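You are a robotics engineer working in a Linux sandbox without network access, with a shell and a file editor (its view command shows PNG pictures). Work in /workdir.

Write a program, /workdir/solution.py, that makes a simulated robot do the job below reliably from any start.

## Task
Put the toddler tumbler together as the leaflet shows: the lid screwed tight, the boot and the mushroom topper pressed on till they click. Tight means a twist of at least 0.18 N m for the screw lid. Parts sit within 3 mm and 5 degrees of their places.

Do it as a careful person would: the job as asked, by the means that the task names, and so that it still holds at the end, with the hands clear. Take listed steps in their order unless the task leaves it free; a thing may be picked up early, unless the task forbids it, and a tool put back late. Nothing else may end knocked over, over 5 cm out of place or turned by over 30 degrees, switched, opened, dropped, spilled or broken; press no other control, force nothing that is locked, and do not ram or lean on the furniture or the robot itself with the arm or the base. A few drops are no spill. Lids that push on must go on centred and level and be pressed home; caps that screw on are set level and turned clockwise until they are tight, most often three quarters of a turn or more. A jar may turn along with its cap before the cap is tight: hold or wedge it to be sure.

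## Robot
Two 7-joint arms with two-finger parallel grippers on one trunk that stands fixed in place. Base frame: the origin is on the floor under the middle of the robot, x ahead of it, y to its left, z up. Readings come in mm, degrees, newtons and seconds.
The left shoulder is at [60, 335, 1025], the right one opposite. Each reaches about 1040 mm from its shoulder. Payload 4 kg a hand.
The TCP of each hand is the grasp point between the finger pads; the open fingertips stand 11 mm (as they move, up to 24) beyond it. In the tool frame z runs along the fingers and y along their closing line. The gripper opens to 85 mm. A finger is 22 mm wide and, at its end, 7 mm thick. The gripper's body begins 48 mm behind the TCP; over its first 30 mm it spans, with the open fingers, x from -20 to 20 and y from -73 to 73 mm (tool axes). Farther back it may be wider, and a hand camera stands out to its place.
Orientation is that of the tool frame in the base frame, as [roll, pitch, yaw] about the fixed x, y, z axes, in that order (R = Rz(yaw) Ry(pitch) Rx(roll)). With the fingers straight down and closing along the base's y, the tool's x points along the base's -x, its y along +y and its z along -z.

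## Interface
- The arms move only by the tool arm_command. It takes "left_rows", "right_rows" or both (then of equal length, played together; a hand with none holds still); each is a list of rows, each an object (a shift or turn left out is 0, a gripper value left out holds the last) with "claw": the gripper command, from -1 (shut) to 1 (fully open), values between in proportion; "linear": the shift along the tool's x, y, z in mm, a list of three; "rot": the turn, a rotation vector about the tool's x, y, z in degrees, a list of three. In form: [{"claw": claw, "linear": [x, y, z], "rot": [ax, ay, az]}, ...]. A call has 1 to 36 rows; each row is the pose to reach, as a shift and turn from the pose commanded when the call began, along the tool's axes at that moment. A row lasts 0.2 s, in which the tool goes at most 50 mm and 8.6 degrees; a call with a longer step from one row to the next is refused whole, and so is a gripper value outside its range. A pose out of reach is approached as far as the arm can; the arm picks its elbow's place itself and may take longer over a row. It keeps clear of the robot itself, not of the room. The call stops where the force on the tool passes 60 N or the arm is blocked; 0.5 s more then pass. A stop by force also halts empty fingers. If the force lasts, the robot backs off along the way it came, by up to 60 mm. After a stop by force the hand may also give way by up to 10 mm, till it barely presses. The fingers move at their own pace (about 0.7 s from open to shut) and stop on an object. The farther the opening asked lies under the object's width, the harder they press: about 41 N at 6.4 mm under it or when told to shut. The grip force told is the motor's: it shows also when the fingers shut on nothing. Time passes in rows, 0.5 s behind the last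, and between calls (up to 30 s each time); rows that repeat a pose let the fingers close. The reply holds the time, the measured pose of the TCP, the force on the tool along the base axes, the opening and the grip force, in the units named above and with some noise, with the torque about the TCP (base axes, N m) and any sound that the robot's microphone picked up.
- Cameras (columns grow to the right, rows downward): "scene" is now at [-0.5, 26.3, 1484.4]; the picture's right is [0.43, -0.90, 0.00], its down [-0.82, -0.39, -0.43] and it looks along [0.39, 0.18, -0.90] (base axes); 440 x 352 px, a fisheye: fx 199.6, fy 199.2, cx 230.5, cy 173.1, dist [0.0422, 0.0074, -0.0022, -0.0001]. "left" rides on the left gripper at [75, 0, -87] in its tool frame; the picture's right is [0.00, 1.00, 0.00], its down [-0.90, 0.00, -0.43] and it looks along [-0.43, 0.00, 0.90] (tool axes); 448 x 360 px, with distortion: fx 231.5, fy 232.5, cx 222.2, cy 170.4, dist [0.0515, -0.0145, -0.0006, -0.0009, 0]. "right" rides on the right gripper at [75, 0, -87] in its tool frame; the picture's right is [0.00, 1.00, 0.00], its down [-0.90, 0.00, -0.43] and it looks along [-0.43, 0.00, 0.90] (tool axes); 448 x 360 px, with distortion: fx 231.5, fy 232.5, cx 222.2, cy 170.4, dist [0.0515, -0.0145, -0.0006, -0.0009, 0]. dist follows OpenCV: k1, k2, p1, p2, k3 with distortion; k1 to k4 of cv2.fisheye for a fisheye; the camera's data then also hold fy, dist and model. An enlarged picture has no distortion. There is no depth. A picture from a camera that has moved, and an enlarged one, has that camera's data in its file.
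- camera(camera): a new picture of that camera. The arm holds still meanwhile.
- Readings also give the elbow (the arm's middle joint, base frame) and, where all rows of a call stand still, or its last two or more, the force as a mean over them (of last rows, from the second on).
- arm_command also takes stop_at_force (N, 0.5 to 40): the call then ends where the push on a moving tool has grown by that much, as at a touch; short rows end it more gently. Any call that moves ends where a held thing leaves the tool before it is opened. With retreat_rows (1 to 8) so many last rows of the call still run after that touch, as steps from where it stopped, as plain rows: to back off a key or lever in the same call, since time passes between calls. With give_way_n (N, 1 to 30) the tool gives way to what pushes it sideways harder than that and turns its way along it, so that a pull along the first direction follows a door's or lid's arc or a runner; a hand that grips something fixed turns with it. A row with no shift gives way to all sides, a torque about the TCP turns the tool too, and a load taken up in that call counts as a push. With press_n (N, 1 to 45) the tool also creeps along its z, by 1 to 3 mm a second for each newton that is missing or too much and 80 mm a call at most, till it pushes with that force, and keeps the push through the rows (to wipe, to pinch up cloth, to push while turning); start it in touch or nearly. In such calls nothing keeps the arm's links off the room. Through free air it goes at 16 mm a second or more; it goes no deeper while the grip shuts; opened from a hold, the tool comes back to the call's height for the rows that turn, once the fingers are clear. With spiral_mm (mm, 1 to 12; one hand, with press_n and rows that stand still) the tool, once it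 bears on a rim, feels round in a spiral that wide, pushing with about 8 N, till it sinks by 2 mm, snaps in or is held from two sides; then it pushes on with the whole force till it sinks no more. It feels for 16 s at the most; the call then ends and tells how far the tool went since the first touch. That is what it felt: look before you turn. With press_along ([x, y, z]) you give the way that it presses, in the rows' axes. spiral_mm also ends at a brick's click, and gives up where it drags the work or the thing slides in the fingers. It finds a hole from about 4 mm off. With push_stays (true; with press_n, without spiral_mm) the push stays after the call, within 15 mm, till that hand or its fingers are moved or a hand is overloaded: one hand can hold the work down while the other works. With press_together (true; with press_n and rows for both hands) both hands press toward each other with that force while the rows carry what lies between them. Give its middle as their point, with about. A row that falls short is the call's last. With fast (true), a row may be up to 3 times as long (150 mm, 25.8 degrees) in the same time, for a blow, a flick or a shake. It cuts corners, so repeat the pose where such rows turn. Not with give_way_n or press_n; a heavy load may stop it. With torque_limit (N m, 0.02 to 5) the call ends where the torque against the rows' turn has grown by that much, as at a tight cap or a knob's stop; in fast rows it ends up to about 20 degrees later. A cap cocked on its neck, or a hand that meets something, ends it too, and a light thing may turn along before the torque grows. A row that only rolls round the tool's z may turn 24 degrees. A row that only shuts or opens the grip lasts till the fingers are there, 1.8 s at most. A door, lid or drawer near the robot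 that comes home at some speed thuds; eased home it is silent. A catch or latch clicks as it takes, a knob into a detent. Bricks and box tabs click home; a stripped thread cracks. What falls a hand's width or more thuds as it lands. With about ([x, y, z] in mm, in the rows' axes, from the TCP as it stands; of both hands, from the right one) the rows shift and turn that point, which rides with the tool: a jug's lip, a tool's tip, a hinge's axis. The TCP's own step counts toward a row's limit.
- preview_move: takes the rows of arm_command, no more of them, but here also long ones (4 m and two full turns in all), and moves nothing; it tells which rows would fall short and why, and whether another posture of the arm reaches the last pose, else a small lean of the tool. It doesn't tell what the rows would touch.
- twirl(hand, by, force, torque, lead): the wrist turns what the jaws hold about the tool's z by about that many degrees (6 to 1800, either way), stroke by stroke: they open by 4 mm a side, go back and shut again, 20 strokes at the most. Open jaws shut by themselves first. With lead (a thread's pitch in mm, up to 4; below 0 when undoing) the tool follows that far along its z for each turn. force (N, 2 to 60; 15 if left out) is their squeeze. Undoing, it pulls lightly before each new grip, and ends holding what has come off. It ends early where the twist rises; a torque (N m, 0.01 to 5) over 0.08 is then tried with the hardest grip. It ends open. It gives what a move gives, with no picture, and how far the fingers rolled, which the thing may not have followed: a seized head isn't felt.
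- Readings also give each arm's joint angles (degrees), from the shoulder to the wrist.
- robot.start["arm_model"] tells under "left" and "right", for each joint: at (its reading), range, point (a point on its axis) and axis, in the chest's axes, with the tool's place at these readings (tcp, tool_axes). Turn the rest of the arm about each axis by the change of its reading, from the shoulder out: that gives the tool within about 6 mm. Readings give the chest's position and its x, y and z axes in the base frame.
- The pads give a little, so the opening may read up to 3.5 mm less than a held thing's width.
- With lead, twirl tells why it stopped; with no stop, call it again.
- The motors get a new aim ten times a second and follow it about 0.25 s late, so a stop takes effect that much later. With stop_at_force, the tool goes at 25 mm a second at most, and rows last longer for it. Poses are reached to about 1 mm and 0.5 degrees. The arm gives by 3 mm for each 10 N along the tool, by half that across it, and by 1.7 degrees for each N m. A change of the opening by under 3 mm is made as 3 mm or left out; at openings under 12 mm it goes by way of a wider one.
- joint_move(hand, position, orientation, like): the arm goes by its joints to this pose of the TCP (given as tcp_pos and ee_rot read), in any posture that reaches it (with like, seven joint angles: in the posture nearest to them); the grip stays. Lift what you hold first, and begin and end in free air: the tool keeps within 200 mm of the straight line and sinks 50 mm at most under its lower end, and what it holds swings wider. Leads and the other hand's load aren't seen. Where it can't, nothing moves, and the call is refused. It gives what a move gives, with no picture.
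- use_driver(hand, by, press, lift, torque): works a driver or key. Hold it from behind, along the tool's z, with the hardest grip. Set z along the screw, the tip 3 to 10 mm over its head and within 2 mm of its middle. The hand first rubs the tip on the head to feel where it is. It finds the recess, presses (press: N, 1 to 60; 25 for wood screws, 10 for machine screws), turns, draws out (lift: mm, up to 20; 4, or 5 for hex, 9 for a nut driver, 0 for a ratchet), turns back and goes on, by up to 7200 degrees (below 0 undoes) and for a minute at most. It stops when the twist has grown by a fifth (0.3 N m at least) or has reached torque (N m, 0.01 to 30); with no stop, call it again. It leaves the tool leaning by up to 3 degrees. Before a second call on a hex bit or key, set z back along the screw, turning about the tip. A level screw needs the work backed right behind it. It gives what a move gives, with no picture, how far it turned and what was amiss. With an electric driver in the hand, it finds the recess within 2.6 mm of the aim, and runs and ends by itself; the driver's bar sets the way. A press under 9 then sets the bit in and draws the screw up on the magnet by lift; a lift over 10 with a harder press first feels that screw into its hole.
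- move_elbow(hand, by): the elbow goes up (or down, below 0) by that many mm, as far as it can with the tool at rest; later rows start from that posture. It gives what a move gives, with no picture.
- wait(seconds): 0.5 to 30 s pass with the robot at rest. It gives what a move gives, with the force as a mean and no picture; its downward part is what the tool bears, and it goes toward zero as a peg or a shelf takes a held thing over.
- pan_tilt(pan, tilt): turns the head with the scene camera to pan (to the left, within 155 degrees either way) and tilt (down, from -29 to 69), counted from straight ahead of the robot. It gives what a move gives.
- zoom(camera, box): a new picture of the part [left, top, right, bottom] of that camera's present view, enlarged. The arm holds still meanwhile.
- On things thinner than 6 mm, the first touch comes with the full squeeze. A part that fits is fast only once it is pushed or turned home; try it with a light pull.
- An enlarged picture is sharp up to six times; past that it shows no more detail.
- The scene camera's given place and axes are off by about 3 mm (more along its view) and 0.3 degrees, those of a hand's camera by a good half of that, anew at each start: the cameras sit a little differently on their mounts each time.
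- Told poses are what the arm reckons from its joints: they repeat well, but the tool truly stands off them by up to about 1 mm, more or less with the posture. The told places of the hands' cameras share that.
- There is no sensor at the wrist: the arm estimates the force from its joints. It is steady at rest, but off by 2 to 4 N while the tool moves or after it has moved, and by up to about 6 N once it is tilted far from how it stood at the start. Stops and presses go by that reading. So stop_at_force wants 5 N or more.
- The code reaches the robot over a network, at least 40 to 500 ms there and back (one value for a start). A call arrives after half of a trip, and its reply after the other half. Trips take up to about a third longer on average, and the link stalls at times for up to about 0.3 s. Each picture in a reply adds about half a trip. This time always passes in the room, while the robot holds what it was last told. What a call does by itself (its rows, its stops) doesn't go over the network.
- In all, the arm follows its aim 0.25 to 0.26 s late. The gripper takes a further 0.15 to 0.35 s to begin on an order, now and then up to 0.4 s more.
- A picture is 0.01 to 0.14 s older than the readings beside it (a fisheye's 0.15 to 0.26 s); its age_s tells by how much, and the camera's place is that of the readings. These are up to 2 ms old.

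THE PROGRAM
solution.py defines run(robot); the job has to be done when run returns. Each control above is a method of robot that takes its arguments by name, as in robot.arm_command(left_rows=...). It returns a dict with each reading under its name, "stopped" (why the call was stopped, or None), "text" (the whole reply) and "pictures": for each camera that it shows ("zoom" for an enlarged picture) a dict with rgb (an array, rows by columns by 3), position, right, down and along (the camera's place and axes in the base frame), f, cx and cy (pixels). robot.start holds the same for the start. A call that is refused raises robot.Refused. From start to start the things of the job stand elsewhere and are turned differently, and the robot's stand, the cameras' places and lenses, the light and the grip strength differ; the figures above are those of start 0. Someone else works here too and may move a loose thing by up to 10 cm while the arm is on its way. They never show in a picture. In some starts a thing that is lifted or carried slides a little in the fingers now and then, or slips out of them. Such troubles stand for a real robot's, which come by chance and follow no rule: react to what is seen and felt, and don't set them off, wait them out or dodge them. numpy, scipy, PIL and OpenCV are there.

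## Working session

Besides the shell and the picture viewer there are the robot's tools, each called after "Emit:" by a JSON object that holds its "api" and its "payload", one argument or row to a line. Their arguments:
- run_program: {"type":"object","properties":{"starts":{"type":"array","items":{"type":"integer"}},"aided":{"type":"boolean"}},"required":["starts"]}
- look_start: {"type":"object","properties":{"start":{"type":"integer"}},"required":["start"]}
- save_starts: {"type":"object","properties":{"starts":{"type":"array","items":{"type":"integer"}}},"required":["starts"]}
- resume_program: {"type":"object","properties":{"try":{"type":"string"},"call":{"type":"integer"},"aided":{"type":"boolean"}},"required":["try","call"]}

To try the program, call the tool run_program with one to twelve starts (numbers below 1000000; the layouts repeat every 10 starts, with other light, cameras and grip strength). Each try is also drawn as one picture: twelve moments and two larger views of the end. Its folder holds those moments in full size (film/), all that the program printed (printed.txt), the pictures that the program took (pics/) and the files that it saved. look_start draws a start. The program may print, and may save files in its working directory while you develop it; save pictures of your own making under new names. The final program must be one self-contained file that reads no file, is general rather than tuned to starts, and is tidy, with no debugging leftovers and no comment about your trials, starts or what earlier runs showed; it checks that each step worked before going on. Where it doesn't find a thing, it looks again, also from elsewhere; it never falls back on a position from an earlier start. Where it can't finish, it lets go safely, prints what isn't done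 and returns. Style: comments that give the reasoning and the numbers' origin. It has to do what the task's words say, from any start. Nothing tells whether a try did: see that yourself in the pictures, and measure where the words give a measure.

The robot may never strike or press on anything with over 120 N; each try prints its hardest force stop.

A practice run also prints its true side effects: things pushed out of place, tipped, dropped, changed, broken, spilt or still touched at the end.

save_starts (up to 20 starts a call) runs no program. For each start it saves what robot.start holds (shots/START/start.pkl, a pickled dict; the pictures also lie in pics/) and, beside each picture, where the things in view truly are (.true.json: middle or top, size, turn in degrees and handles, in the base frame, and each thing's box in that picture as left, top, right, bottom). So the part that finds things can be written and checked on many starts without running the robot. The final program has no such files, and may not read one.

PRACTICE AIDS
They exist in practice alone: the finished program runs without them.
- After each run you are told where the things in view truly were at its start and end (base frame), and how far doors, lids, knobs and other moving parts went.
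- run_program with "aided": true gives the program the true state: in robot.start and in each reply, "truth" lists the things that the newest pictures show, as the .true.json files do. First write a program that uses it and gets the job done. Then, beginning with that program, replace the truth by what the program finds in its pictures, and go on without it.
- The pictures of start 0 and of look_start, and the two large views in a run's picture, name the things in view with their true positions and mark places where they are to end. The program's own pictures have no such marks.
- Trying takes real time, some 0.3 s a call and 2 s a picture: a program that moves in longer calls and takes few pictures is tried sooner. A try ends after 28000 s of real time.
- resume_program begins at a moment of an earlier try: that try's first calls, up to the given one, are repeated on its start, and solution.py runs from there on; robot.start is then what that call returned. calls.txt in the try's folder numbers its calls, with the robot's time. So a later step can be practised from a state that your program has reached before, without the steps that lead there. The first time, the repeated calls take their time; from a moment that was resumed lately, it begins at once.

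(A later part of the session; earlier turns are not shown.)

View /workdir/m.png

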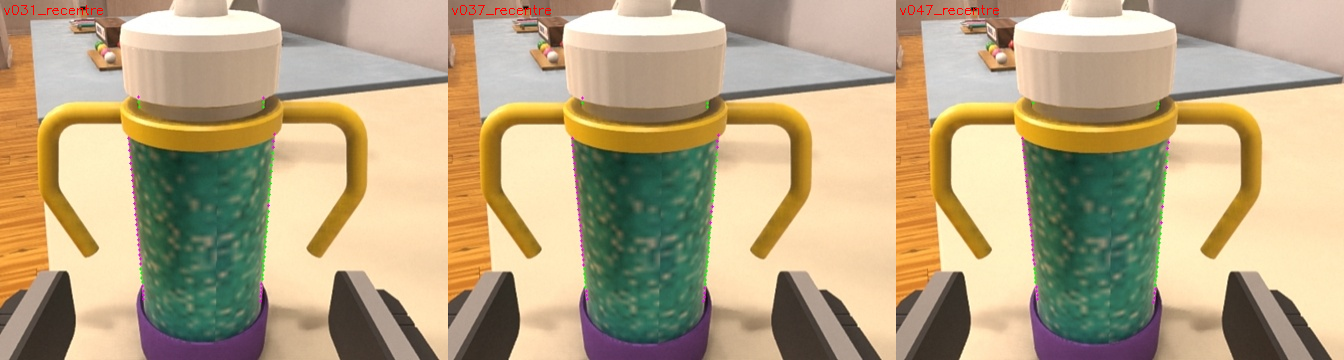

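```bash
cd /workdir && ls && wc -l src/* && cat build.sh && cat src/h_job.py
```

```text
__pycache__
build.sh
carries.py
cfg.py
data
dev_collect.py
dev_drop.py
dev_hooks.py
devlib.py
e1.py
e10.py
e11.py
e2.py
e3.py
e4.py
e5.py
e6.py
e7.py
e8.py
e9.py
ed.py
fake.py
fk.sh
geo.py
kin0.py
lay.py
lg.sh
lib0.py
m.png
mc.py
mc.sh
meas.py
mk.sh
mont.py
pics
runs
shape_fit.py
shots
solution.py
src
start0
summ.py
t10.py
t11.py
t12.py
t13.py
t14.py
t15.py
t16.py
t17.py
t18.py
t19.py
t2.py
t20.py
t21.py
t22.py
t23.py
t24.py
t25.py
t26.py
t27.py
t3.py
t4.py
t5.py
t6.py
t7.py
t8.py
t9.py
   110 src/a_base.py
   165 src/b_shapes.py
   426 src/c_vision.py
   269 src/d_plan.py
   206 src/e_rig.py
   422 src/f_handle.py
   154 src/g_fit.py
   333 src/h_job.py
  2085 total
#!/bin/bash
# ./build.sh -> dev build; ./build.sh final -> clean build; extra files are appended to a dev build
cd /workdir
cat src/[a-z]_*.py > solution.py
if [ "$1" != final ]; then cat dev_hooks.py "$@" >> solution.py; fi
python3 -m py_compile solution.py && wc -l solution.py


# ----------------------------------------------------------------------------------- the job

# Where the fingertips press: their opening, and the height of that face on the part. They stand on
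# the tumbler's rim (radius 20 to 24), on the lid beside the topper, or shut on the topper's crown.
PRESS_ON = {"tumbler": (37.0, 136.0), "lid": (40.0, 22.8), "topper": (0.0, 27.0)}
TIGHT = 0.36  # twice the twist asked for, as the wrists' estimate is off by 0.1 N m or so
STROKE = 90  # the lid is turned a quarter at a time: that much wrist travel is always to be had
LID_OPEN = 68  # the fingers' opening round the 57 mm lid
GOES = 12  # at each step


class Job(Fitter):
    def __init__(self, robot):
        super().__init__(robot)
        self.done = []

    def overhead(self, hands, height, opening, turns=(0,)):
        """Runs for an upright hand that comes down the cup's axis to a height, and turns there."""
        crown = upper_part(self.seated[-1], self.things[self.seated[-1]], 0)[:, 2].max()
        above = max(45, crown + 20 + fingertip(opening) - height)
        balls, options = hand_balls(opening), []
        for yaw in range(0, 360, 15):
            tool = shift(*self.things["boot"][:2, 3], height) @ turn(Z, yaw) @ DOWN
            run = [shift(z=above) @ tool] + [tool @ turn(Z, by) for by in turns]
            for hand in hands:
                room = self.run_room(run, balls, self.seated, OTHER[hand])
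                if room > 0:
                    options.append((crowding(room), hand, run))
        return options

    def recentre(self, hand, name):
        """Measure the cup's place by one of its parts, with the hand that is about to go there."""
        view = self.view(hand, upper_part(name, self.things[name], 15))
        T = self.find([view], name, [self.things[name]], (3, 3, 0.3, 0, 0, 0))
        if T is None:
            raise Setback(f"the {name} isn't where it was")
        self.shift_cup((T - self.things[name])[:3, 3])

    def press(self, name):
        """Press on a part with the fingertips, straight down and ever harder, till it sounds."""
        opening, top = PRESS_ON[name]
        height = TABLE + SEAT[name] + top + fingertip(opening)
        hand, run = self.go(self.overhead(HANDS, height, opening), f"press the {name}")
        self.recentre(hand, name)
        tool = pose(run[1][:3, :3], (*apply(self.things[name], top * Z)[:2], height))
        sounds = self.sounds
        with self.visit(hand, opening):
            self.settle(hand, shift(z=8) @ tool)
            if abs(self.lower(hand, tool)) > 6:
                raise Setback(f"the fingertips didn't come down on the {name}")
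            touch = self.tool[hand]
            for force in range(13, 46, 4):
                if self.sounds > sounds:
                    return
                # The arm yields sideways as it pushes, which would tip the cup: steer against it.
                drift = (inv(self.tool[hand]) @ touch)[:3, 3] * (0.5, 0.5, 0)
                self.rows(hand, [{"linear": drift.tolist()}] * 5, press_n=force)
            if self.sounds == sounds:  # press_n ends at 45 N, and 2.5 mm more add 8 N
                self.rows(hand, [{"linear": [0, 0, 2.5]}] * 3)

    def click_home(self, places, snaps):
        """Press at some places in turn, till so many snap fits have been heard to hold."""
        for name in places:
            if self.snaps < snaps:
                self.press(name)
        if self.snaps < snaps:
            raise Setback(f"the {places[0]} didn't click home")

    def holders(self):
        """What it costs each hand to hold the tumbler, for the other one has to reach the lid."""
        tool = shift(*self.things["boot"][:2, 3], TABLE + SEAT["lid"] + 30) @ DOWN
        return {hand: self.cheapest([(0, OTHER[hand], [shift(z=55) @ tool @ turn(Z, yaw)])
                                     for yaw in (-90, 0, 90)]) for hand in HANDS}

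    def holds(self, holders, ring, skews=(-15, 0, 15)):
        """Runs for a hand that takes the tumbler from the side, between the ring's handles."""
        options, balls = [], hand_balls(70)
        for side, skew, (height, dip) in product((90, -90), skews, ((50, 15), (65, 8), (80, 5), (80, 12))):
            frame = shift(*ring[:2, 3], TABLE + height) @ turn(Z, heading(ring[:, 0]) + side + skew)
            tool = pinch(0, 58, 12, frame @ turn(Y, 90 - dip)).frame
            run = [tool @ shift(z=-BACK), tool]
            with self.suppose(ring=ring):
                room = self.run_room(run, balls, ("tumbler", "boot", "lid"))
            # Its camera has to stay under the hand that turns the lid.
            crown = apply(tool, (80, 0, -94))[2] - TABLE
            if room > 3:
                options += [(cost + crowding(room) + max(crown - 140, 0) / 25, hand, run)
                            for hand, cost in holders.items()]
        return options

    def seats(self, name):
        """Goals for a part on the cup. The ring's handles must leave a way to hold the tumbler."""
        goals = [(0, self.seat(name) @ turn(Z, yaw)) for yaw in range(0, 360, 20)]
        if name != "ring":
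            return goals
        holders = self.holders()
        costs = [min(self.cheapest(self.holds(holders, T, (0,))), 50) for _, T in goals[:9]]
        return [(cost - min(costs), T) for cost, (_, T) in zip(2 * costs, goals)]

    def lid_grip(self):
        """The tool's place for turning the lid: the tips stay 5 mm over its foot and the ring."""
        return self.things["lid"][:3, 3] + (5 + fingertip(57)) * Z

    @contextmanager
    def hands_on_lid(self):
        """One hand holds the tumbler; gives the other, over the lid, and its turn for a stroke."""
        self.clear_hands()
        holder, run = self.go(self.holds(self.holders(), self.things["ring"]), "hold the tumbler")
        grip = inv(self.seat("tumbler")) @ run[1]
        self.recentre(holder, "tumbler")
        with self.visit(holder, 70):
            if self.move(holder, self.seat("tumbler") @ grip, 4, stop_at_force=9):
                raise Setback("the holding hand met something")
            self.grip(holder, 0)
            if abs(self.opening[holder] - 58) > 4:
                raise Setback("the tumbler isn't held")
            self.booked[holder] = []
            hand, run = self.go(self.overhead([OTHER[holder]], self.lid_grip()[2], LID_OPEN, (0, STROKE)),
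                                "turn the lid")
            self.recentre(hand, "lid")
            with self.visit(hand, LID_OPEN):
                self.settle(hand, pose(run[1][:3, :3], self.lid_grip()))
                yield hand, run[1][:3, :3]

    def stroke(self, hand, start, by, opening):
        """Grip the lid, turn it along its thread and let go; gives the twist at the end.

        The pads slipping is what limits the twist. A stop by torque would spring back, against
        the thread.
        """
        self.move(hand, pose(start, self.lid_grip()), 10, 22)
        self.settle(hand, pose(start, self.lid_grip()))
        self.grip(hand, opening)
        lid = self.things["lid"]
        height = np.clip(lid[2, 3] - TABLE - PITCH * by / 360, SEAT["lid"], SEAT["lid"] + LID_LOOSE)
        sink, lid[2, 3] = lid[2, 3] - TABLE - height, TABLE + height
        self.move(hand, self.tool[hand] @ shift(z=sink) @ turn(Z, by), 10, 10)
        # Both wrists feel the twist. What goes when the fingers open is free of their bias.
        twist = self.twist[hand] - self.twist[OTHER[hand]]
        self.grip(hand, LID_OPEN)
        return (twist - self.twist[hand] + self.twist[OTHER[hand]]) / 2

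    def tighten(self):
        """Turn the lid till two strokes running end tight: twice the thread's two turns at most."""
        with self.hands_on_lid() as (hand, start):
            # Asked 5.5 mm under the lid's width, the pads slip at about 0.5 N m, which does no
            # harm. If they slip too early, they get a firmer grip.
            twist, opening = 0, 51.5
            for _ in range(16):
                last, twist = twist, self.stroke(hand, start, 25 if twist > TIGHT else STROKE, opening)
                if min(last, twist) > TIGHT:
                    return True
                opening -= 0.7 * (TIGHT / 2 < twist < TIGHT)
        return False

    def unscrew(self):
        """Undo the lid by more than the thread's two turns; strokes that slip don't count."""
        with self.hands_on_lid() as (hand, start):
            free = 0
            for _ in range(20):
                free += self.stroke(hand, start @ turn(Z, STROKE)[:3, :3], -STROKE, 0) > -TIGHT
                if free == 10:
                    self.perched.add(self.seated.pop())
                    return

    def screw(self):
        tight = self.tighten()
        self.confirm("lid", self.things["lid"])
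        if self.things["lid"][2, 3] > TABLE + SEAT["lid"] + 3:
            self.unscrew()
            raise Setback("the lid has jammed or missed its thread")
        if not tight:
            raise Setback("the lid isn't tight yet")

    def lean(self, hand, above):
        """Where the lid's hole and the topper's cap are, as a hand above sees from two sides."""
        names = "lid", "topper"
        region = np.vstack([upper_part(name, self.things[name], 10) for name in names])
        views = []
        for by in (90, 0):
            self.move(hand, above @ turn(Z, by), 10, 22)
            views.append(self.view(hand, region, doubt=0.5))
        lid, topper = (Body(SHAPES[name], self.things[name], (3, 3, 2, tilt, tilt, 0))
                       for name, tilt in zip(names, (0, 2)))
        fit(views, [lid, topper] + self.bodies(names))
        if not (lid.shows() and topper.shows()):
            raise Setback("the topper isn't where it was")
        return apply(lid.pose, 30 * Z), apply(topper.pose, 16 * Z)

    def straighten(self):
        """The straw has play in the lid, and pressing may leave it leaning: ease it upright."""
        opening = 29 + SPARE
        height = TABLE + SEAT["topper"] + 8 + fingertip(29)
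        hand, run = self.go(self.overhead(HANDS, height, opening, (0, 90)), "look at the topper")
        for go in range(4):
            hole, cap = self.lean(hand, run[0])
            if angle(cap - hole, Z) < 1.2 + 0.3 * go:  # its foot is then within 3 mm of the axis
                return
            with self.visit(hand, opening):
                self.settle(hand, pose(run[1][:3, :3], (*cap[:2], height)))
                self.grip(hand, 29 - SQUEEZE["topper"])
                # The straw's foot is lifted off the floor meanwhile, or it would drag the cup.
                upright = shift(*hole) @ swing(cap - hole, Z) @ shift(*-hole) @ self.tool[hand]
                for T in (shift(z=5) @ self.tool[hand], shift(z=5) @ upright, shift(z=1) @ upright):
                    self.move(hand, T, 2, 2)
        raise Setback("the straw stays leaning")

    def site_boot(self):
        """The cup is built where the boot stands, if that leaves both hands reach and room."""
        for _ in range(3):
            boot = self.things["boot"]
            if boot[2, 2] > 0.95 and self.site_cost("boot", boot[None, :3, 3])[0] < 1.5 + self.setbacks:
                return
            if not self.relocate("boot"):
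                raise Setback("neither hand can get at the boot")
            self.clear_hands()
            self.survey(["boot"])
        raise Setback("the boot has no good place")

    def way_aside(self, name):
        """The free shift of the cup to the best place that lets a hand get at a part."""
        cup = {part: self.things[part] for part in self.seated}
        skin = np.vstack([apply(T, SHAPES[part].skin) for part, T in cup.items()])
        shifts = np.vstack([circle(far, 0, 12) for far in (50, 90, 130)])
        with self.suppose(**dict.fromkeys(cup)):
            costs = self.site_cost("boot", cup["boot"][:3, 3] + shifts)
            room = self.room_at(skin + shifts[:, None, None] * np.linspace(0, 1, 14)[:, None, None],
                                skip=["table"]).min(2)
        free = room.min(1) > np.minimum(room[:, 0], 8) - 1
        for by in shifts[free][costs[free].argsort()][:5]:
            if self.can_take(name, **{part: shift(*by) @ T for part, T in cup.items()}):
                return by
        raise Setback(f"neither hand can get at the {name}")

    def move_cup(self, by):
        """Carry the cup by its lid or neck, 4 mm over the table: a slip then leaves it standing."""
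        part, width, tips = ("lid", 57, 11) if "lid" in self.seated else ("tumbler", 48, 126)
        height = TABLE + SEAT[part] + tips + fingertip(width)
        hand, run = self.go([(cost, hand, run + [shift(*by) @ run[-1]])
                             for cost, hand, run in self.overhead(HANDS, height, width + 11)], "move the cup")
        self.recentre(hand, part)
        tool = pose(run[1][:3, :3], (*self.things[part][:2, 3], height))
        with self.visit(hand, width + 11):
            self.settle(hand, tool)
            self.grip(hand, 0)
            for T in (shift(z=4) @ tool, shift(*by + 4 * Z) @ tool, shift(*by) @ tool):
                if self.move(hand, T, 4, stop_at_force=10):
                    break
            self.shift_cup((self.tool[hand] - tool)[:3, 3])

    def install(self, name):
        for hand, load in list(self.loads.items()):
            if load.name != name or name == "boot" or self.fumbles >= MAX_FUMBLES:
                self.put_down(hand)
        if name in ("boot", "tumbler") and not self.loads:
            self.site_boot()
        if name == "boot":
            self.seated = [name]
            return
        if not self.holding(name) and not self.fetch(name, self.seats(name), self.rise(name)):
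            if self.relocate(name):
                raise Setback(f"the {name} couldn't be taken as it lay")
            if self.perched or not self.cup():
                raise Setback(f"neither hand can get at the {name}")
            self.move_cup(self.way_aside(name))
            raise Setback(f"the cup was in the way to the {name}")
        self.insert(name, self.seats(name))

    def step(self, name):
        """One step of the leaflet, from wherever an earlier go at it has left things."""
        self.survey(FIXTURES + PARTS if name == "boot" else (name, "boot"))
        if "boot" not in self.things and not self.holding("boot"):
            raise Setback("the boot can't be found")
        if name in self.seated[1:] or name not in self.things and not self.holding(name):
            self.inspect(name)
        else:
            self.install(name)
        self.clear_hands()
        if name == "tumbler":
            self.click_home(["tumbler"], 1)
        elif name == "lid":
            self.screw()
        elif name == "topper":
            # If the boot has popped off meanwhile, it is pressed home again by way of the lid.
            self.click_home(["topper", "lid"], 2)
            self.straighten()

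    def prepare(self):
        self.call("pan_tilt", pan=0, tilt=48)  # the whole of the table within reach is in view
        self.lens["scene"] = self.call("camera", camera="scene")["pictures"]["scene"]
        for hand in HANDS:
            self.calibrate(hand)

    def let_go(self):
        """Put down what is held: at a clear spot or, with no way to one, right below the hand."""
        for hand in list(self.loads):
            if self.setbacks < GOES / 2:
                self.put_down(hand)
            else:
                self.lower(hand, shift(z=TABLE - self.tool[hand][2, 3]) @ self.tool[hand])
                self.release(hand)
        self.clear_hands()

    def attempt(self, action, *arguments):
        """Do something, afresh after each setback; False if it never works."""
        for setbacks in range(GOES):
            self.setbacks = setbacks
            try:
                self.clear_hands()
                action(*arguments)
                return True
            except Setback as setback:
                print(f"Setback: {setback}.")
            except (LookupError, ValueError, cv2.error) as error:  # as from a view of nothing
                print(f"Setback: what was seen makes no sense ({error!r}).")
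        return False

    def work(self):
        for name in PARTS[len(self.done):]:
            if not self.attempt(self.step, name):
                break
            self.done.append(name)
        self.attempt(self.let_go)
        left = PARTS[len(self.done):]
        print(f"Not done: {', '.join(left)}." if left else "The tumbler is put together.")


def run(robot):
    job = Job(robot)
    job.attempt(job.prepare)
    job.work()
```

```bash
cd /workdir && cat src/a_base.py src/e_rig.py src/g_fit.py
```

```text
"""Put the toddler tumbler together: boot, tumbler, handle ring, lid, straw, topper.

The head camera finds the things on the table and the hand cameras measure them closely, by
fitting models of their outlines. A planner picks the hand, grip and posture for each part. Each
part is measured again in the fingers, together with its seat, just before it goes in, and each
step is checked by sight, touch or sound. Units: mm, degrees, N, N m. A pose is a 4 x 4 matrix.
"""
import warnings
from collections import namedtuple
from contextlib import contextmanager
from itertools import product
from operator import itemgetter

import cv2
import numpy as np
from numpy.linalg import inv, norm
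from scipy.sparse.csgraph import dijkstra
from scipy.spatial import ConvexHull
from scipy.spatial.distance import cdist
from scipy.spatial.transform import Rotation

warnings.filterwarnings("ignore", "Gimbal lock")  # a level hand's angles are valid all the same

HANDS = ("left", "right")
OTHER = {"left": "right", "right": "left"}
X, Y, Z = np.eye(3)
first = itemgetter(0)  # choices are kept as tuples that begin with their cost or score
TABLE = 740.0  # height of the table top


class Setback(Exception):
    """A step went wrong in a way that a fresh look and another go may mend."""


class Refusal(Setback):
    """The robot has refused a call, and nothing has moved."""


# ---------------------------------------------------------------------------------- geometry

def pose(rot=np.eye(3), at=(0, 0, 0)):
    T = np.eye(4)
    T[:3, :3], T[:3, 3] = rot, at
    return T


def shift(x=0.0, y=0.0, z=0.0):
    return pose(at=(x, y, z))


def turn(axis, degrees):
    return pose(Rotation.from_rotvec(np.radians(degrees) * np.asarray(axis)).as_matrix())


def rotvec(T):
    """The rotation vector of a pose, in degrees."""
    return np.degrees(Rotation.from_matrix(T[:3, :3]).as_rotvec())


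def apply(T, points):
    return np.asarray(points) @ T[:3, :3].T + T[:3, 3]


def unit(v):
    return v / (norm(v, axis=-1, keepdims=True) + 1e-12)


def angle(u, v):
    return np.degrees(np.arccos(np.clip(unit(u) @ unit(v), -1, 1)))


def heading(v):
    return np.degrees(np.arctan2(v[1], v[0]))


def swing(u, v):
    """The smallest rotation that turns direction u into v."""
    axis = np.cross(u, v)
    return turn(unit(axis) if norm(axis) > 1e-9 else X, angle(u, v))


def between(A, B, step=45.0, turn_step=8.0):
    """Evenly spaced poses on the straight way from A (left out) to B, relative to A."""
    D = inv(A) @ B
    w = rotvec(D)
    n = int(max(1, np.ceil(norm(D[:3, 3]) / step), np.ceil(norm(w) / turn_step)))
    return [shift(*D[:3, 3] * t) @ turn(w, t) for t in np.arange(1, n + 1) / n]


def along_run(run, step, turn_step):
    """Closely spaced poses on the straight ways through a run of poses."""
    return [run[0]] + [A @ D for A, B in zip(run, run[1:]) for D in between(A, B, step, turn_step)]


def circle(radius, z, n=60):
    a = np.arange(n) * 2 * np.pi / n
    return np.stack([radius * np.cos(a), radius * np.sin(a), np.full(n, float(z))], 1)


def lathe(*profile, n=60):
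    """Points of a round body with this (radius, height) profile."""
    return np.vstack([circle(r, z, n) for r, z in profile])


def corners(low, high):
    return np.array(list(product(*zip(low, high))), float)


DOWN = turn(Y, 180)  # fingers straight down, hand camera on the robot's side



# --------------------------------------------------------------------------------- the robot

SHUT_EMPTY = 3.5  # the thinnest part is 8 mm, and the pads give by up to 3.5
SLACK = 0.8  # idle fingers read up to 0.3 N, and those on soft silicone 2 N or more


class Rig(World):
    """The robot's controls and cameras, with the world kept up to date."""

    def __init__(self, robot):
        super().__init__(robot.start)
        self.robot, self.tool, self.twist, self.gripping = robot, {}, {}, {}
        self.snaps = 0  # snap fits heard to click home, less those heard to pop apart
        self.sounds = 0
        self.read(robot.start)
        self.lens = dict(robot.start["pictures"])
        self.mount = {h: inv(self.tool[h]) @ camera_pose(self.lens[h]) for h in HANDS}
        self.offset = {camera: np.zeros(3) for camera in self.lens}  # true place less told place

    def read(self, reply):
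        for h in HANDS if "left_ee_rot" in reply else ():
            rot = Rotation.from_euler("xyz", reply[h + "_ee_rot"], degrees=True).as_matrix()
            self.tool[h] = pose(rot, reply[h + "_tcp_pos"])
            self.joints[h] = np.array(reply[h + "_joint angles"])
            self.opening[h] = reply[h + "_opening"]
            self.twist[h] = reply[h + "_ft_torque"][2]
            self.gripping[h] = self.opening[h] > SHUT_EMPTY and reply[h + "_grip_force"] > SLACK

    def call(self, control, **arguments):
        try:
            reply = getattr(self.robot, control)(**arguments)
        except self.robot.Refused as refusal:
            raise Refusal(f"{control} was refused: {refusal}") from None
        self.read(reply)
        for line in reply.get("text", "").split("\n"):
            if line.startswith("heard"):
                clicks, pops = line.count("snap") + line.count("click"), line.count("pop")
                self.snaps, self.sounds = self.snaps + clicks - pops, self.sounds + clicks + pops
        for hand, load in list(self.loads.items()):
            if not self.gripping[hand] or self.opening[hand] < load.opening - 6:
                raise Setback(f"the {self.loads.pop(hand).name} slipped out of the fingers")
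        return reply

    def rows(self, hand, rows, **options):
        """Play rows; tells why they stopped early, if they did."""
        return self.call("arm_command", **{hand + "_rows": rows}, **options)["stopped"]

    def persist(self, motion):
        """Make a motion, again if it was cut short for a lost load although none is missing.

        The robot says so whenever a force on the fingers fades, as on silicone or after a press.
        """
        for _ in range(4):
            stopped = motion()
            if "left the tool" not in (stopped or ""):
                break
            self.call("wait", seconds=0.5)
        return stopped

    def move(self, hand, T, step=35.0, turn_step=8.0, **options):
        """Go straight to a pose, step mm in each row of 0.2 s; tells why it stopped, if it did."""
        step = max(step, norm(T[:3, 3] - self.tool[hand][:3, 3]) / 35)  # 36 rows at the most
        return self.persist(lambda: self.rows(
            hand, [{"linear": D[:3, 3].tolist(), "rot": rotvec(D).tolist()}
                   for D in between(self.tool[hand], T, step, turn_step)], **options))

    def settle(self, hand, T, point=np.zeros(3)):
        """Go gently to a pose, and make up for it if a point of the tool is off to the side.

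        The joints stick and slip, so the tool stands up to 0.6 mm off its aim, anew after each
        move. Half of a miss is then the aim's, and only that half is to be made up.
        """
        for share in (1, 0.5, 0.5):
            miss, off = inv(self.tool[hand]) @ T, apply(T, point) - apply(self.tool[hand], point)
            if norm(off[:2]) < 0.6 and abs(off[2]) < 1.5 and norm(rotvec(miss)) < 0.5:
                break
            part = shift(*share * miss[:3, 3]) @ turn(rotvec(miss), share)
            if self.move(hand, self.tool[hand] @ part, 5, 3, stop_at_force=10):
                raise Setback(f"the {hand} hand touched something")

    def grip(self, hand, opening):
        self.rows(hand, [{"claw": min(opening / 42.5 - 1, 1.0)}])

    def swing_to(self, hand, T, q, halvings=3):
        """A joint move. With a load, the robot takes the wrist past straight only in short ones."""
        goal = {"position": T[:3, 3].tolist(), "like": q.tolist(),
                "orientation": Rotation.from_matrix(T[:3, :3]).as_euler("xyz", degrees=True).tolist()}
        try:
            return self.persist(lambda: self.call("joint_move", hand=hand, **goal)["stopped"])
        except Refusal:
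            if not halvings:
                raise
        half = (self.joints[hand] + q) / 2
        return (self.swing_to(hand, self.arms[hand].forward(half)[2][0], half, halvings - 1)
                or self.swing_to(hand, T, q, halvings - 1))

    def travel(self, hand, T, q):
        """Go by a free route to tool pose T in posture q; False if there is none."""
        self.booked[hand] = []
        route = self.route(hand, q)
        for goal in route or ():
            # joint_move keeps near the straight line, so long swings are cut into short legs.
            start = self.joints[hand]
            for leg in np.linspace(start, goal, int(np.abs(goal - start).max() / 70) + 2)[1:]:
                before = self.tool[hand], self.joints[hand]
                P = T if np.allclose(leg, q) else self.arms[hand].forward(leg)[2][0]
                if self.swing_to(hand, P, leg):
                    self.swing_to(hand, *before)
                    raise Setback(f"the {hand} arm met something on its way")
                if np.abs(self.joints[hand] - leg).max() > 45:
                    raise Setback(f"the {hand} arm took another posture than planned")
        return route is not None

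    def go(self, options, purpose, untwist=False):
        """Of (cost, hand, run of tool poses), take the cheapest and travel to the run's start."""
        choices = []
        for cost, hand, run in sorted(options, key=first):
            if len(choices) > 5 and cost > choices[5][0]:
                break
            ways = self.ways(hand, run, OTHER[hand])
            if ways:
                total = (cost + ways.cost + norm(ways.first - self.joints[hand], axis=1) / 150
                         + untwist * norm(ways.first[:, [0, 2, 4]], axis=1) / 30 + self.whim(len(ways.cost)))
                choices.append((total.min(), hand, run, ways.first[total.argmin()]))
                choices.sort(key=first)
        for _, hand, run, q in choices[:6]:
            if self.travel(hand, run[0], q):
                self.book(hand, run)
                return hand, run
        raise Setback(f"no way to {purpose}")

    @contextmanager
    def visit(self, hand, opening):
        """Whatever happens in the block, the hand opens after it and backs straight out again."""
        self.grip(hand, opening)
        outside = self.tool[hand]
        try:
            yield
        finally:
            if hand not in self.loads:
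                if self.opening[hand] < opening - 3:
                    self.grip(hand, opening)
                depth = (inv(self.tool[hand]) @ outside)[2, 3]
                self.move(hand, self.tool[hand] @ shift(z=depth), 20)

    def park(self, hand):
        """To the side, clear of the table; untwisted, the arm is out of the head camera's view."""
        home = np.array([330, 480 if hand == "left" else -480, 1080])
        if norm(self.tool[hand][:3, 3] - home) > 20:
            self.go([(0, hand, [shift(*home) @ turn(Z, yaw) @ DOWN]) for yaw in range(0, 360, 60)],
                    f"park the {hand} arm", untwist=self.setbacks < 2)

    def clear_hands(self):
        for hand in HANDS:
            if hand not in self.loads:
                self.park(hand)

    def balls(self):
        centres, radii = (np.concatenate(a) for a in zip(*map(self.arm_balls, HANDS)))
        return centres[radii > 0], radii[radii > 0]

    def enlarge(self, camera, points):
        lens = self.lens[camera]
        eye = self.tool[camera] @ self.mount[camera] if camera in HANDS else camera_pose(lens)
        p = apply(inv(eye), points)
        a = np.minimum(np.arctan2(norm(p[:, :2], axis=1), p[:, 2]), 1.2)
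        r = np.tan(a) if camera in HANDS else a  # the head's lens is a fisheye
        uv = unit(p[:, :2]) * (lens["f"] * r * (1 + 0.045 * r * r))[:, None] + (lens["cx"], lens["cy"])
        size = np.array(lens["rgb"].shape[1::-1])
        low = np.clip(uv.min(0), 0, size - 60)
        box = np.append(low, np.clip(uv.max(0), low + 60, size)).astype(int).tolist()
        return self.call("zoom", camera=camera, box=box)["pictures"]["zoom"]

    def view(self, camera, *regions, doubt=0.0):
        """One picture that shows all the points of some regions."""
        pictures = [self.enlarge(camera, points) for points in regions]
        rgb, f, centre = mosaic(pictures)
        eye = camera_pose(pictures[0]) @ shift(*self.offset[camera])
        return View(rgb, eye, f, centre, self.tool, self.balls(), doubt)

    def calibrate(self, hand):
        """A hand's camera sits up to 3 mm off its told place; its own fingers show by how much."""
        self.grip(hand, 85)
        shape, axes = pads(self.opening[hand]), self.mount[hand][:3, :3]
        view = self.view(hand, apply(self.tool[hand], 1.15 * shape.points))
        view.balls = np.zeros((0, 3)), np.zeros(0)
        # The pads have many parallel edges, and only from about the right distance does a fit
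        # settle on the right ones.
        tries = [Body(shape, shift(*depth * axes[:, 2]), carrier=hand) for depth in range(-8, 9, 2)]
        for fingers, doubt in product(tries, (2, 0.5)):
            fingers.doubt = (doubt, doubt, doubt, 0, 0, 0)
            fit([view], [fingers])
        fingers = max(tries, key=lambda fingers: fingers.seen[0][1])
        if fingers.shows():
            self.offset[hand] -= fingers.pose[:3, 3] @ axes

    def viewpoints(self, hand, target, distances, elevations):
        """Free places to look at a point from: pairs of the line of sight and the tool's pose."""
        eyes = [shift(*target) @ turn(Z, azimuth) @ turn(Y, 90 + elevation) @ turn(Z, 90) @ shift(z=-d)
                for azimuth, elevation, d in product(range(-140, 141, 20), elevations, distances)]
        # The hand rides above its camera, tipped 8 degrees to keep the fingers out of the view.
        tools = [eye @ turn(X, -8) @ inv(self.mount[hand]) for eye in eyes]
        room = self.hand_room(tools, self.body(hand), (), OTHER[hand])
        return [(eye, tool) for eye, tool, r in zip(eyes, tools, room) if r > 25]


# ------------------------------------------------------------------ setting parts on the cup

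GAP = 12.0  # a part is lined up this far over the mouth of its mate
APPROACH = 30.0  # and arrives this much higher still
MAX_FUMBLES = 3  # after so many goes with one grip, a part is put down and taken anew


class Fitter(Handler):
    """Lines a held part up with its mate by sight, sets it on and sees that it sits."""

    def __init__(self, robot):
        super().__init__(robot)
        self.watcher = None  # the hand whose camera is trained on the cup

    def seat(self, name):
        """Where a part rests when it has just been put on, before it is pressed or screwed."""
        base = self.things["boot"][:2, 3]
        return shift(*base, TABLE + SEAT[name] + LID_LOOSE * (name == "lid"))

    def mouth(self, name):
        mate, height = MATE[name]
        return apply(self.things[mate], height * Z)

    def rise(self, name):
        return self.mouth(name)[2] + GAP + APPROACH - self.seat(name)[2, 3]

    def measure(self, hand, good):
        """Fit a load and its mate in pictures from both hands, till their offset is sure."""
        name, held, _ = self.loads[hand]
        mate, mouth, other = MATE[name][0], self.mouth(name), OTHER[hand]
        T = self.tool[hand] @ held
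        below = apply(self.things[mate], SHAPES[mate].skin)
        points = np.vstack([apply(T, SHAPES[name].skin), below[norm((below - mouth)[:, :2], axis=1) < 38]])
        region = surround(points[(points[:, 2] > mouth[2] - 45) & (points[:, 2] < T[2, 3] + 55)], 10)
        views = [self.view(hand, region, doubt=0.5)]
        if self.watcher == other:
            views.append(self.view(other, region, doubt=1.5))
        while True:
            lean, spin = 1.0 * (mate == "straw"), 2.0 * (mate == "ring")
            load = Body(SHAPES[name], held, IN_HAND, hand)
            seat = Body(SHAPES[mate], self.things[mate], (3, 3, 0.5, lean, lean, spin))
            bodies = [load, seat] + self.bodies([name, mate])
            fit(views, bodies)
            offset = load.errors(views[0], mouth) - seat.errors(views[0], mouth)
            directions, doubts, _ = np.linalg.svd(offset[:2])
            if len(views) == 3 or len(views) > 1 and doubts[0] < good:
                break
            self.watcher = self.watch([other], (mouth + T[:3, 3]) / 2, bodies, directions[:, 0])
            views.append(self.view(other, region, doubt=1.5))
        if not load.shows():
            self.find_load(hand)
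            raise Setback(f"the {name} has shifted in the fingers")
        if not seat.shows():
            for camera in HANDS:
                self.take_stock(self.view(camera, apply(self.things["boot"], circle(150, 0))), ["boot"])
            raise Setback(f"the {mate} isn't where it was")
        self.loads[hand] = self.loads[hand]._replace(pose=load.pose)
        if norm(rotvec(inv(held) @ load.pose)) > 10:  # the way down was planned for another grip
            raise Setback(f"the {name} has turned in the fingers")
        seat.pose[2, 3] = self.things[mate][2, 3]  # the table sets that
        if mate != "straw":
            self.shift_cup((seat.pose - self.things[mate])[:3, 3])
        self.things[mate] = seat.pose

    def find_load(self, hand):
        """Look for a load that has moved in the fingers by more than a single fit can follow."""
        load = self.loads[hand]
        region = surround(apply(self.tool[hand] @ load.pose, SHAPES[load.name].skin), 25)
        moves = ([turn(Y, a) for a in range(-40, 41, 8)] + [turn(X, a) for a in (-16, -8, 8, 16)]
                 + [shift(x, 0, z) for x, z in product((-10, 0, 10), repeat=2) if x or z])
        T = self.find([self.view(camera, region, doubt=0.7) for camera in HANDS], load.name,
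                      [move @ load.pose for move in moves], IN_HAND, hand)
        if T is None:
            self.fumbles = MAX_FUMBLES
        else:
            self.loads[hand] = load._replace(pose=T)

    def upright(self, hand, height):
        """The tool pose that holds a load upright, on its mate's axis, at a height."""
        name, held, _ = self.loads[hand]
        now = self.tool[hand] @ held
        return shift(*self.mouth(name)[:2], height) @ swing(now[:3, 2], Z) @ pose(now[:3, :3]) @ inv(held)

    def line_up(self, hand):
        """Measure and move by turns, till the move is no more than the joints' own scatter."""
        name = self.loads[hand].name
        for round_ in range(5):
            self.measure(hand, 0.5 if round_ else 1.2)
            tool, held = self.upright(hand, self.mouth(name)[2] + GAP), self.loads[hand].pose
            miss = inv(self.tool[hand] @ held) @ tool @ held
            self.settle(hand, tool, held[:3, 3])
            if norm(miss[:2, 3]) < 1 + 0.3 * round_ and abs(miss[2, 3]) < 3 and norm(rotvec(miss)) < 2:
                return
        raise Setback(f"the {name} won't line up")

    def set_on(self, hand):
        name = self.loads[hand].name
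        for _ in range(3):
            self.line_up(hand)
            above = self.tool[hand]
            if self.lower(hand, self.upright(hand, self.seat(name)[2, 3])) < 4:
                return
            self.move(hand, above, 8)
        raise Setback(f"the {name} doesn't go on")

    def insert(self, name, goals):
        hand = self.holding(name)
        self.park(OTHER[hand])
        self.watcher, self.fumbles = None, self.fumbles + 1
        self.carry(hand, goals, self.rise(name))
        load = self.loads[hand]
        try:
            self.set_on(hand)
        except Setback:
            if hand in self.loads:  # otherwise it has slipped out, and may have dropped into place
                raise
        load = self.loads.pop(hand, load)
        T = self.tool[hand] @ load.pose
        self.withdraw(hand, load)
        self.confirm(name, T)

    def confirm(self, name, T):
        """See, from where the hands are, that a part left about at pose T sits in its place."""
        self.seated = [part for part in self.seated if part != name]
        self.things.pop(name, None)
        seat = self.seat(name) @ turn(Z, heading(T[:, 0]))
        views = [self.view(hand, upper_part(name, seat, 20), doubt=0.7) for hand in HANDS]
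        askew = [seat @ shift(z=up) @ turn(axis, tilt) for up, tilt in ((6, 10), (16, 6), (16, 20))
                 for axis in (X, Y, -X, -Y)]
        for guesses in ([T], [seat] + askew):
            found = self.find(views, name, guesses, (2, 2, 2, 2, 2, 4 * (name == "ring")))
            if found is not None:
                break
        else:
            raise Setback(f"the {name} isn't on the cup")
        self.things[name] = found
        # A part that has missed its seat rides 10 mm or more too high, or is tilted.
        if (found - seat)[2, 3] > 4.5 or angle(found[:3, 2], Z) > 6:
            self.perched.add(name)
            raise Setback(f"the {name} sits askew")
        self.seated.append(name)
        if name not in ("straw", "topper"):  # these may lean; the others mark the cup's axis
            axis = upper_part(name, found, 0).mean(0) if name == "tumbler" else found[:3, 3]
            for part in self.seated:
                upright = turn(Z, heading(self.things[part][:, 0]))
                self.things[part] = shift(*axis[:2], self.things[part][2, 3]) @ upright

    def inspect(self, name):
        """Go and see whether a part is in its place."""
        T = self.things.get(name, self.seat(name))
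        self.watch_part(name, T)
        self.confirm(name, T)
```

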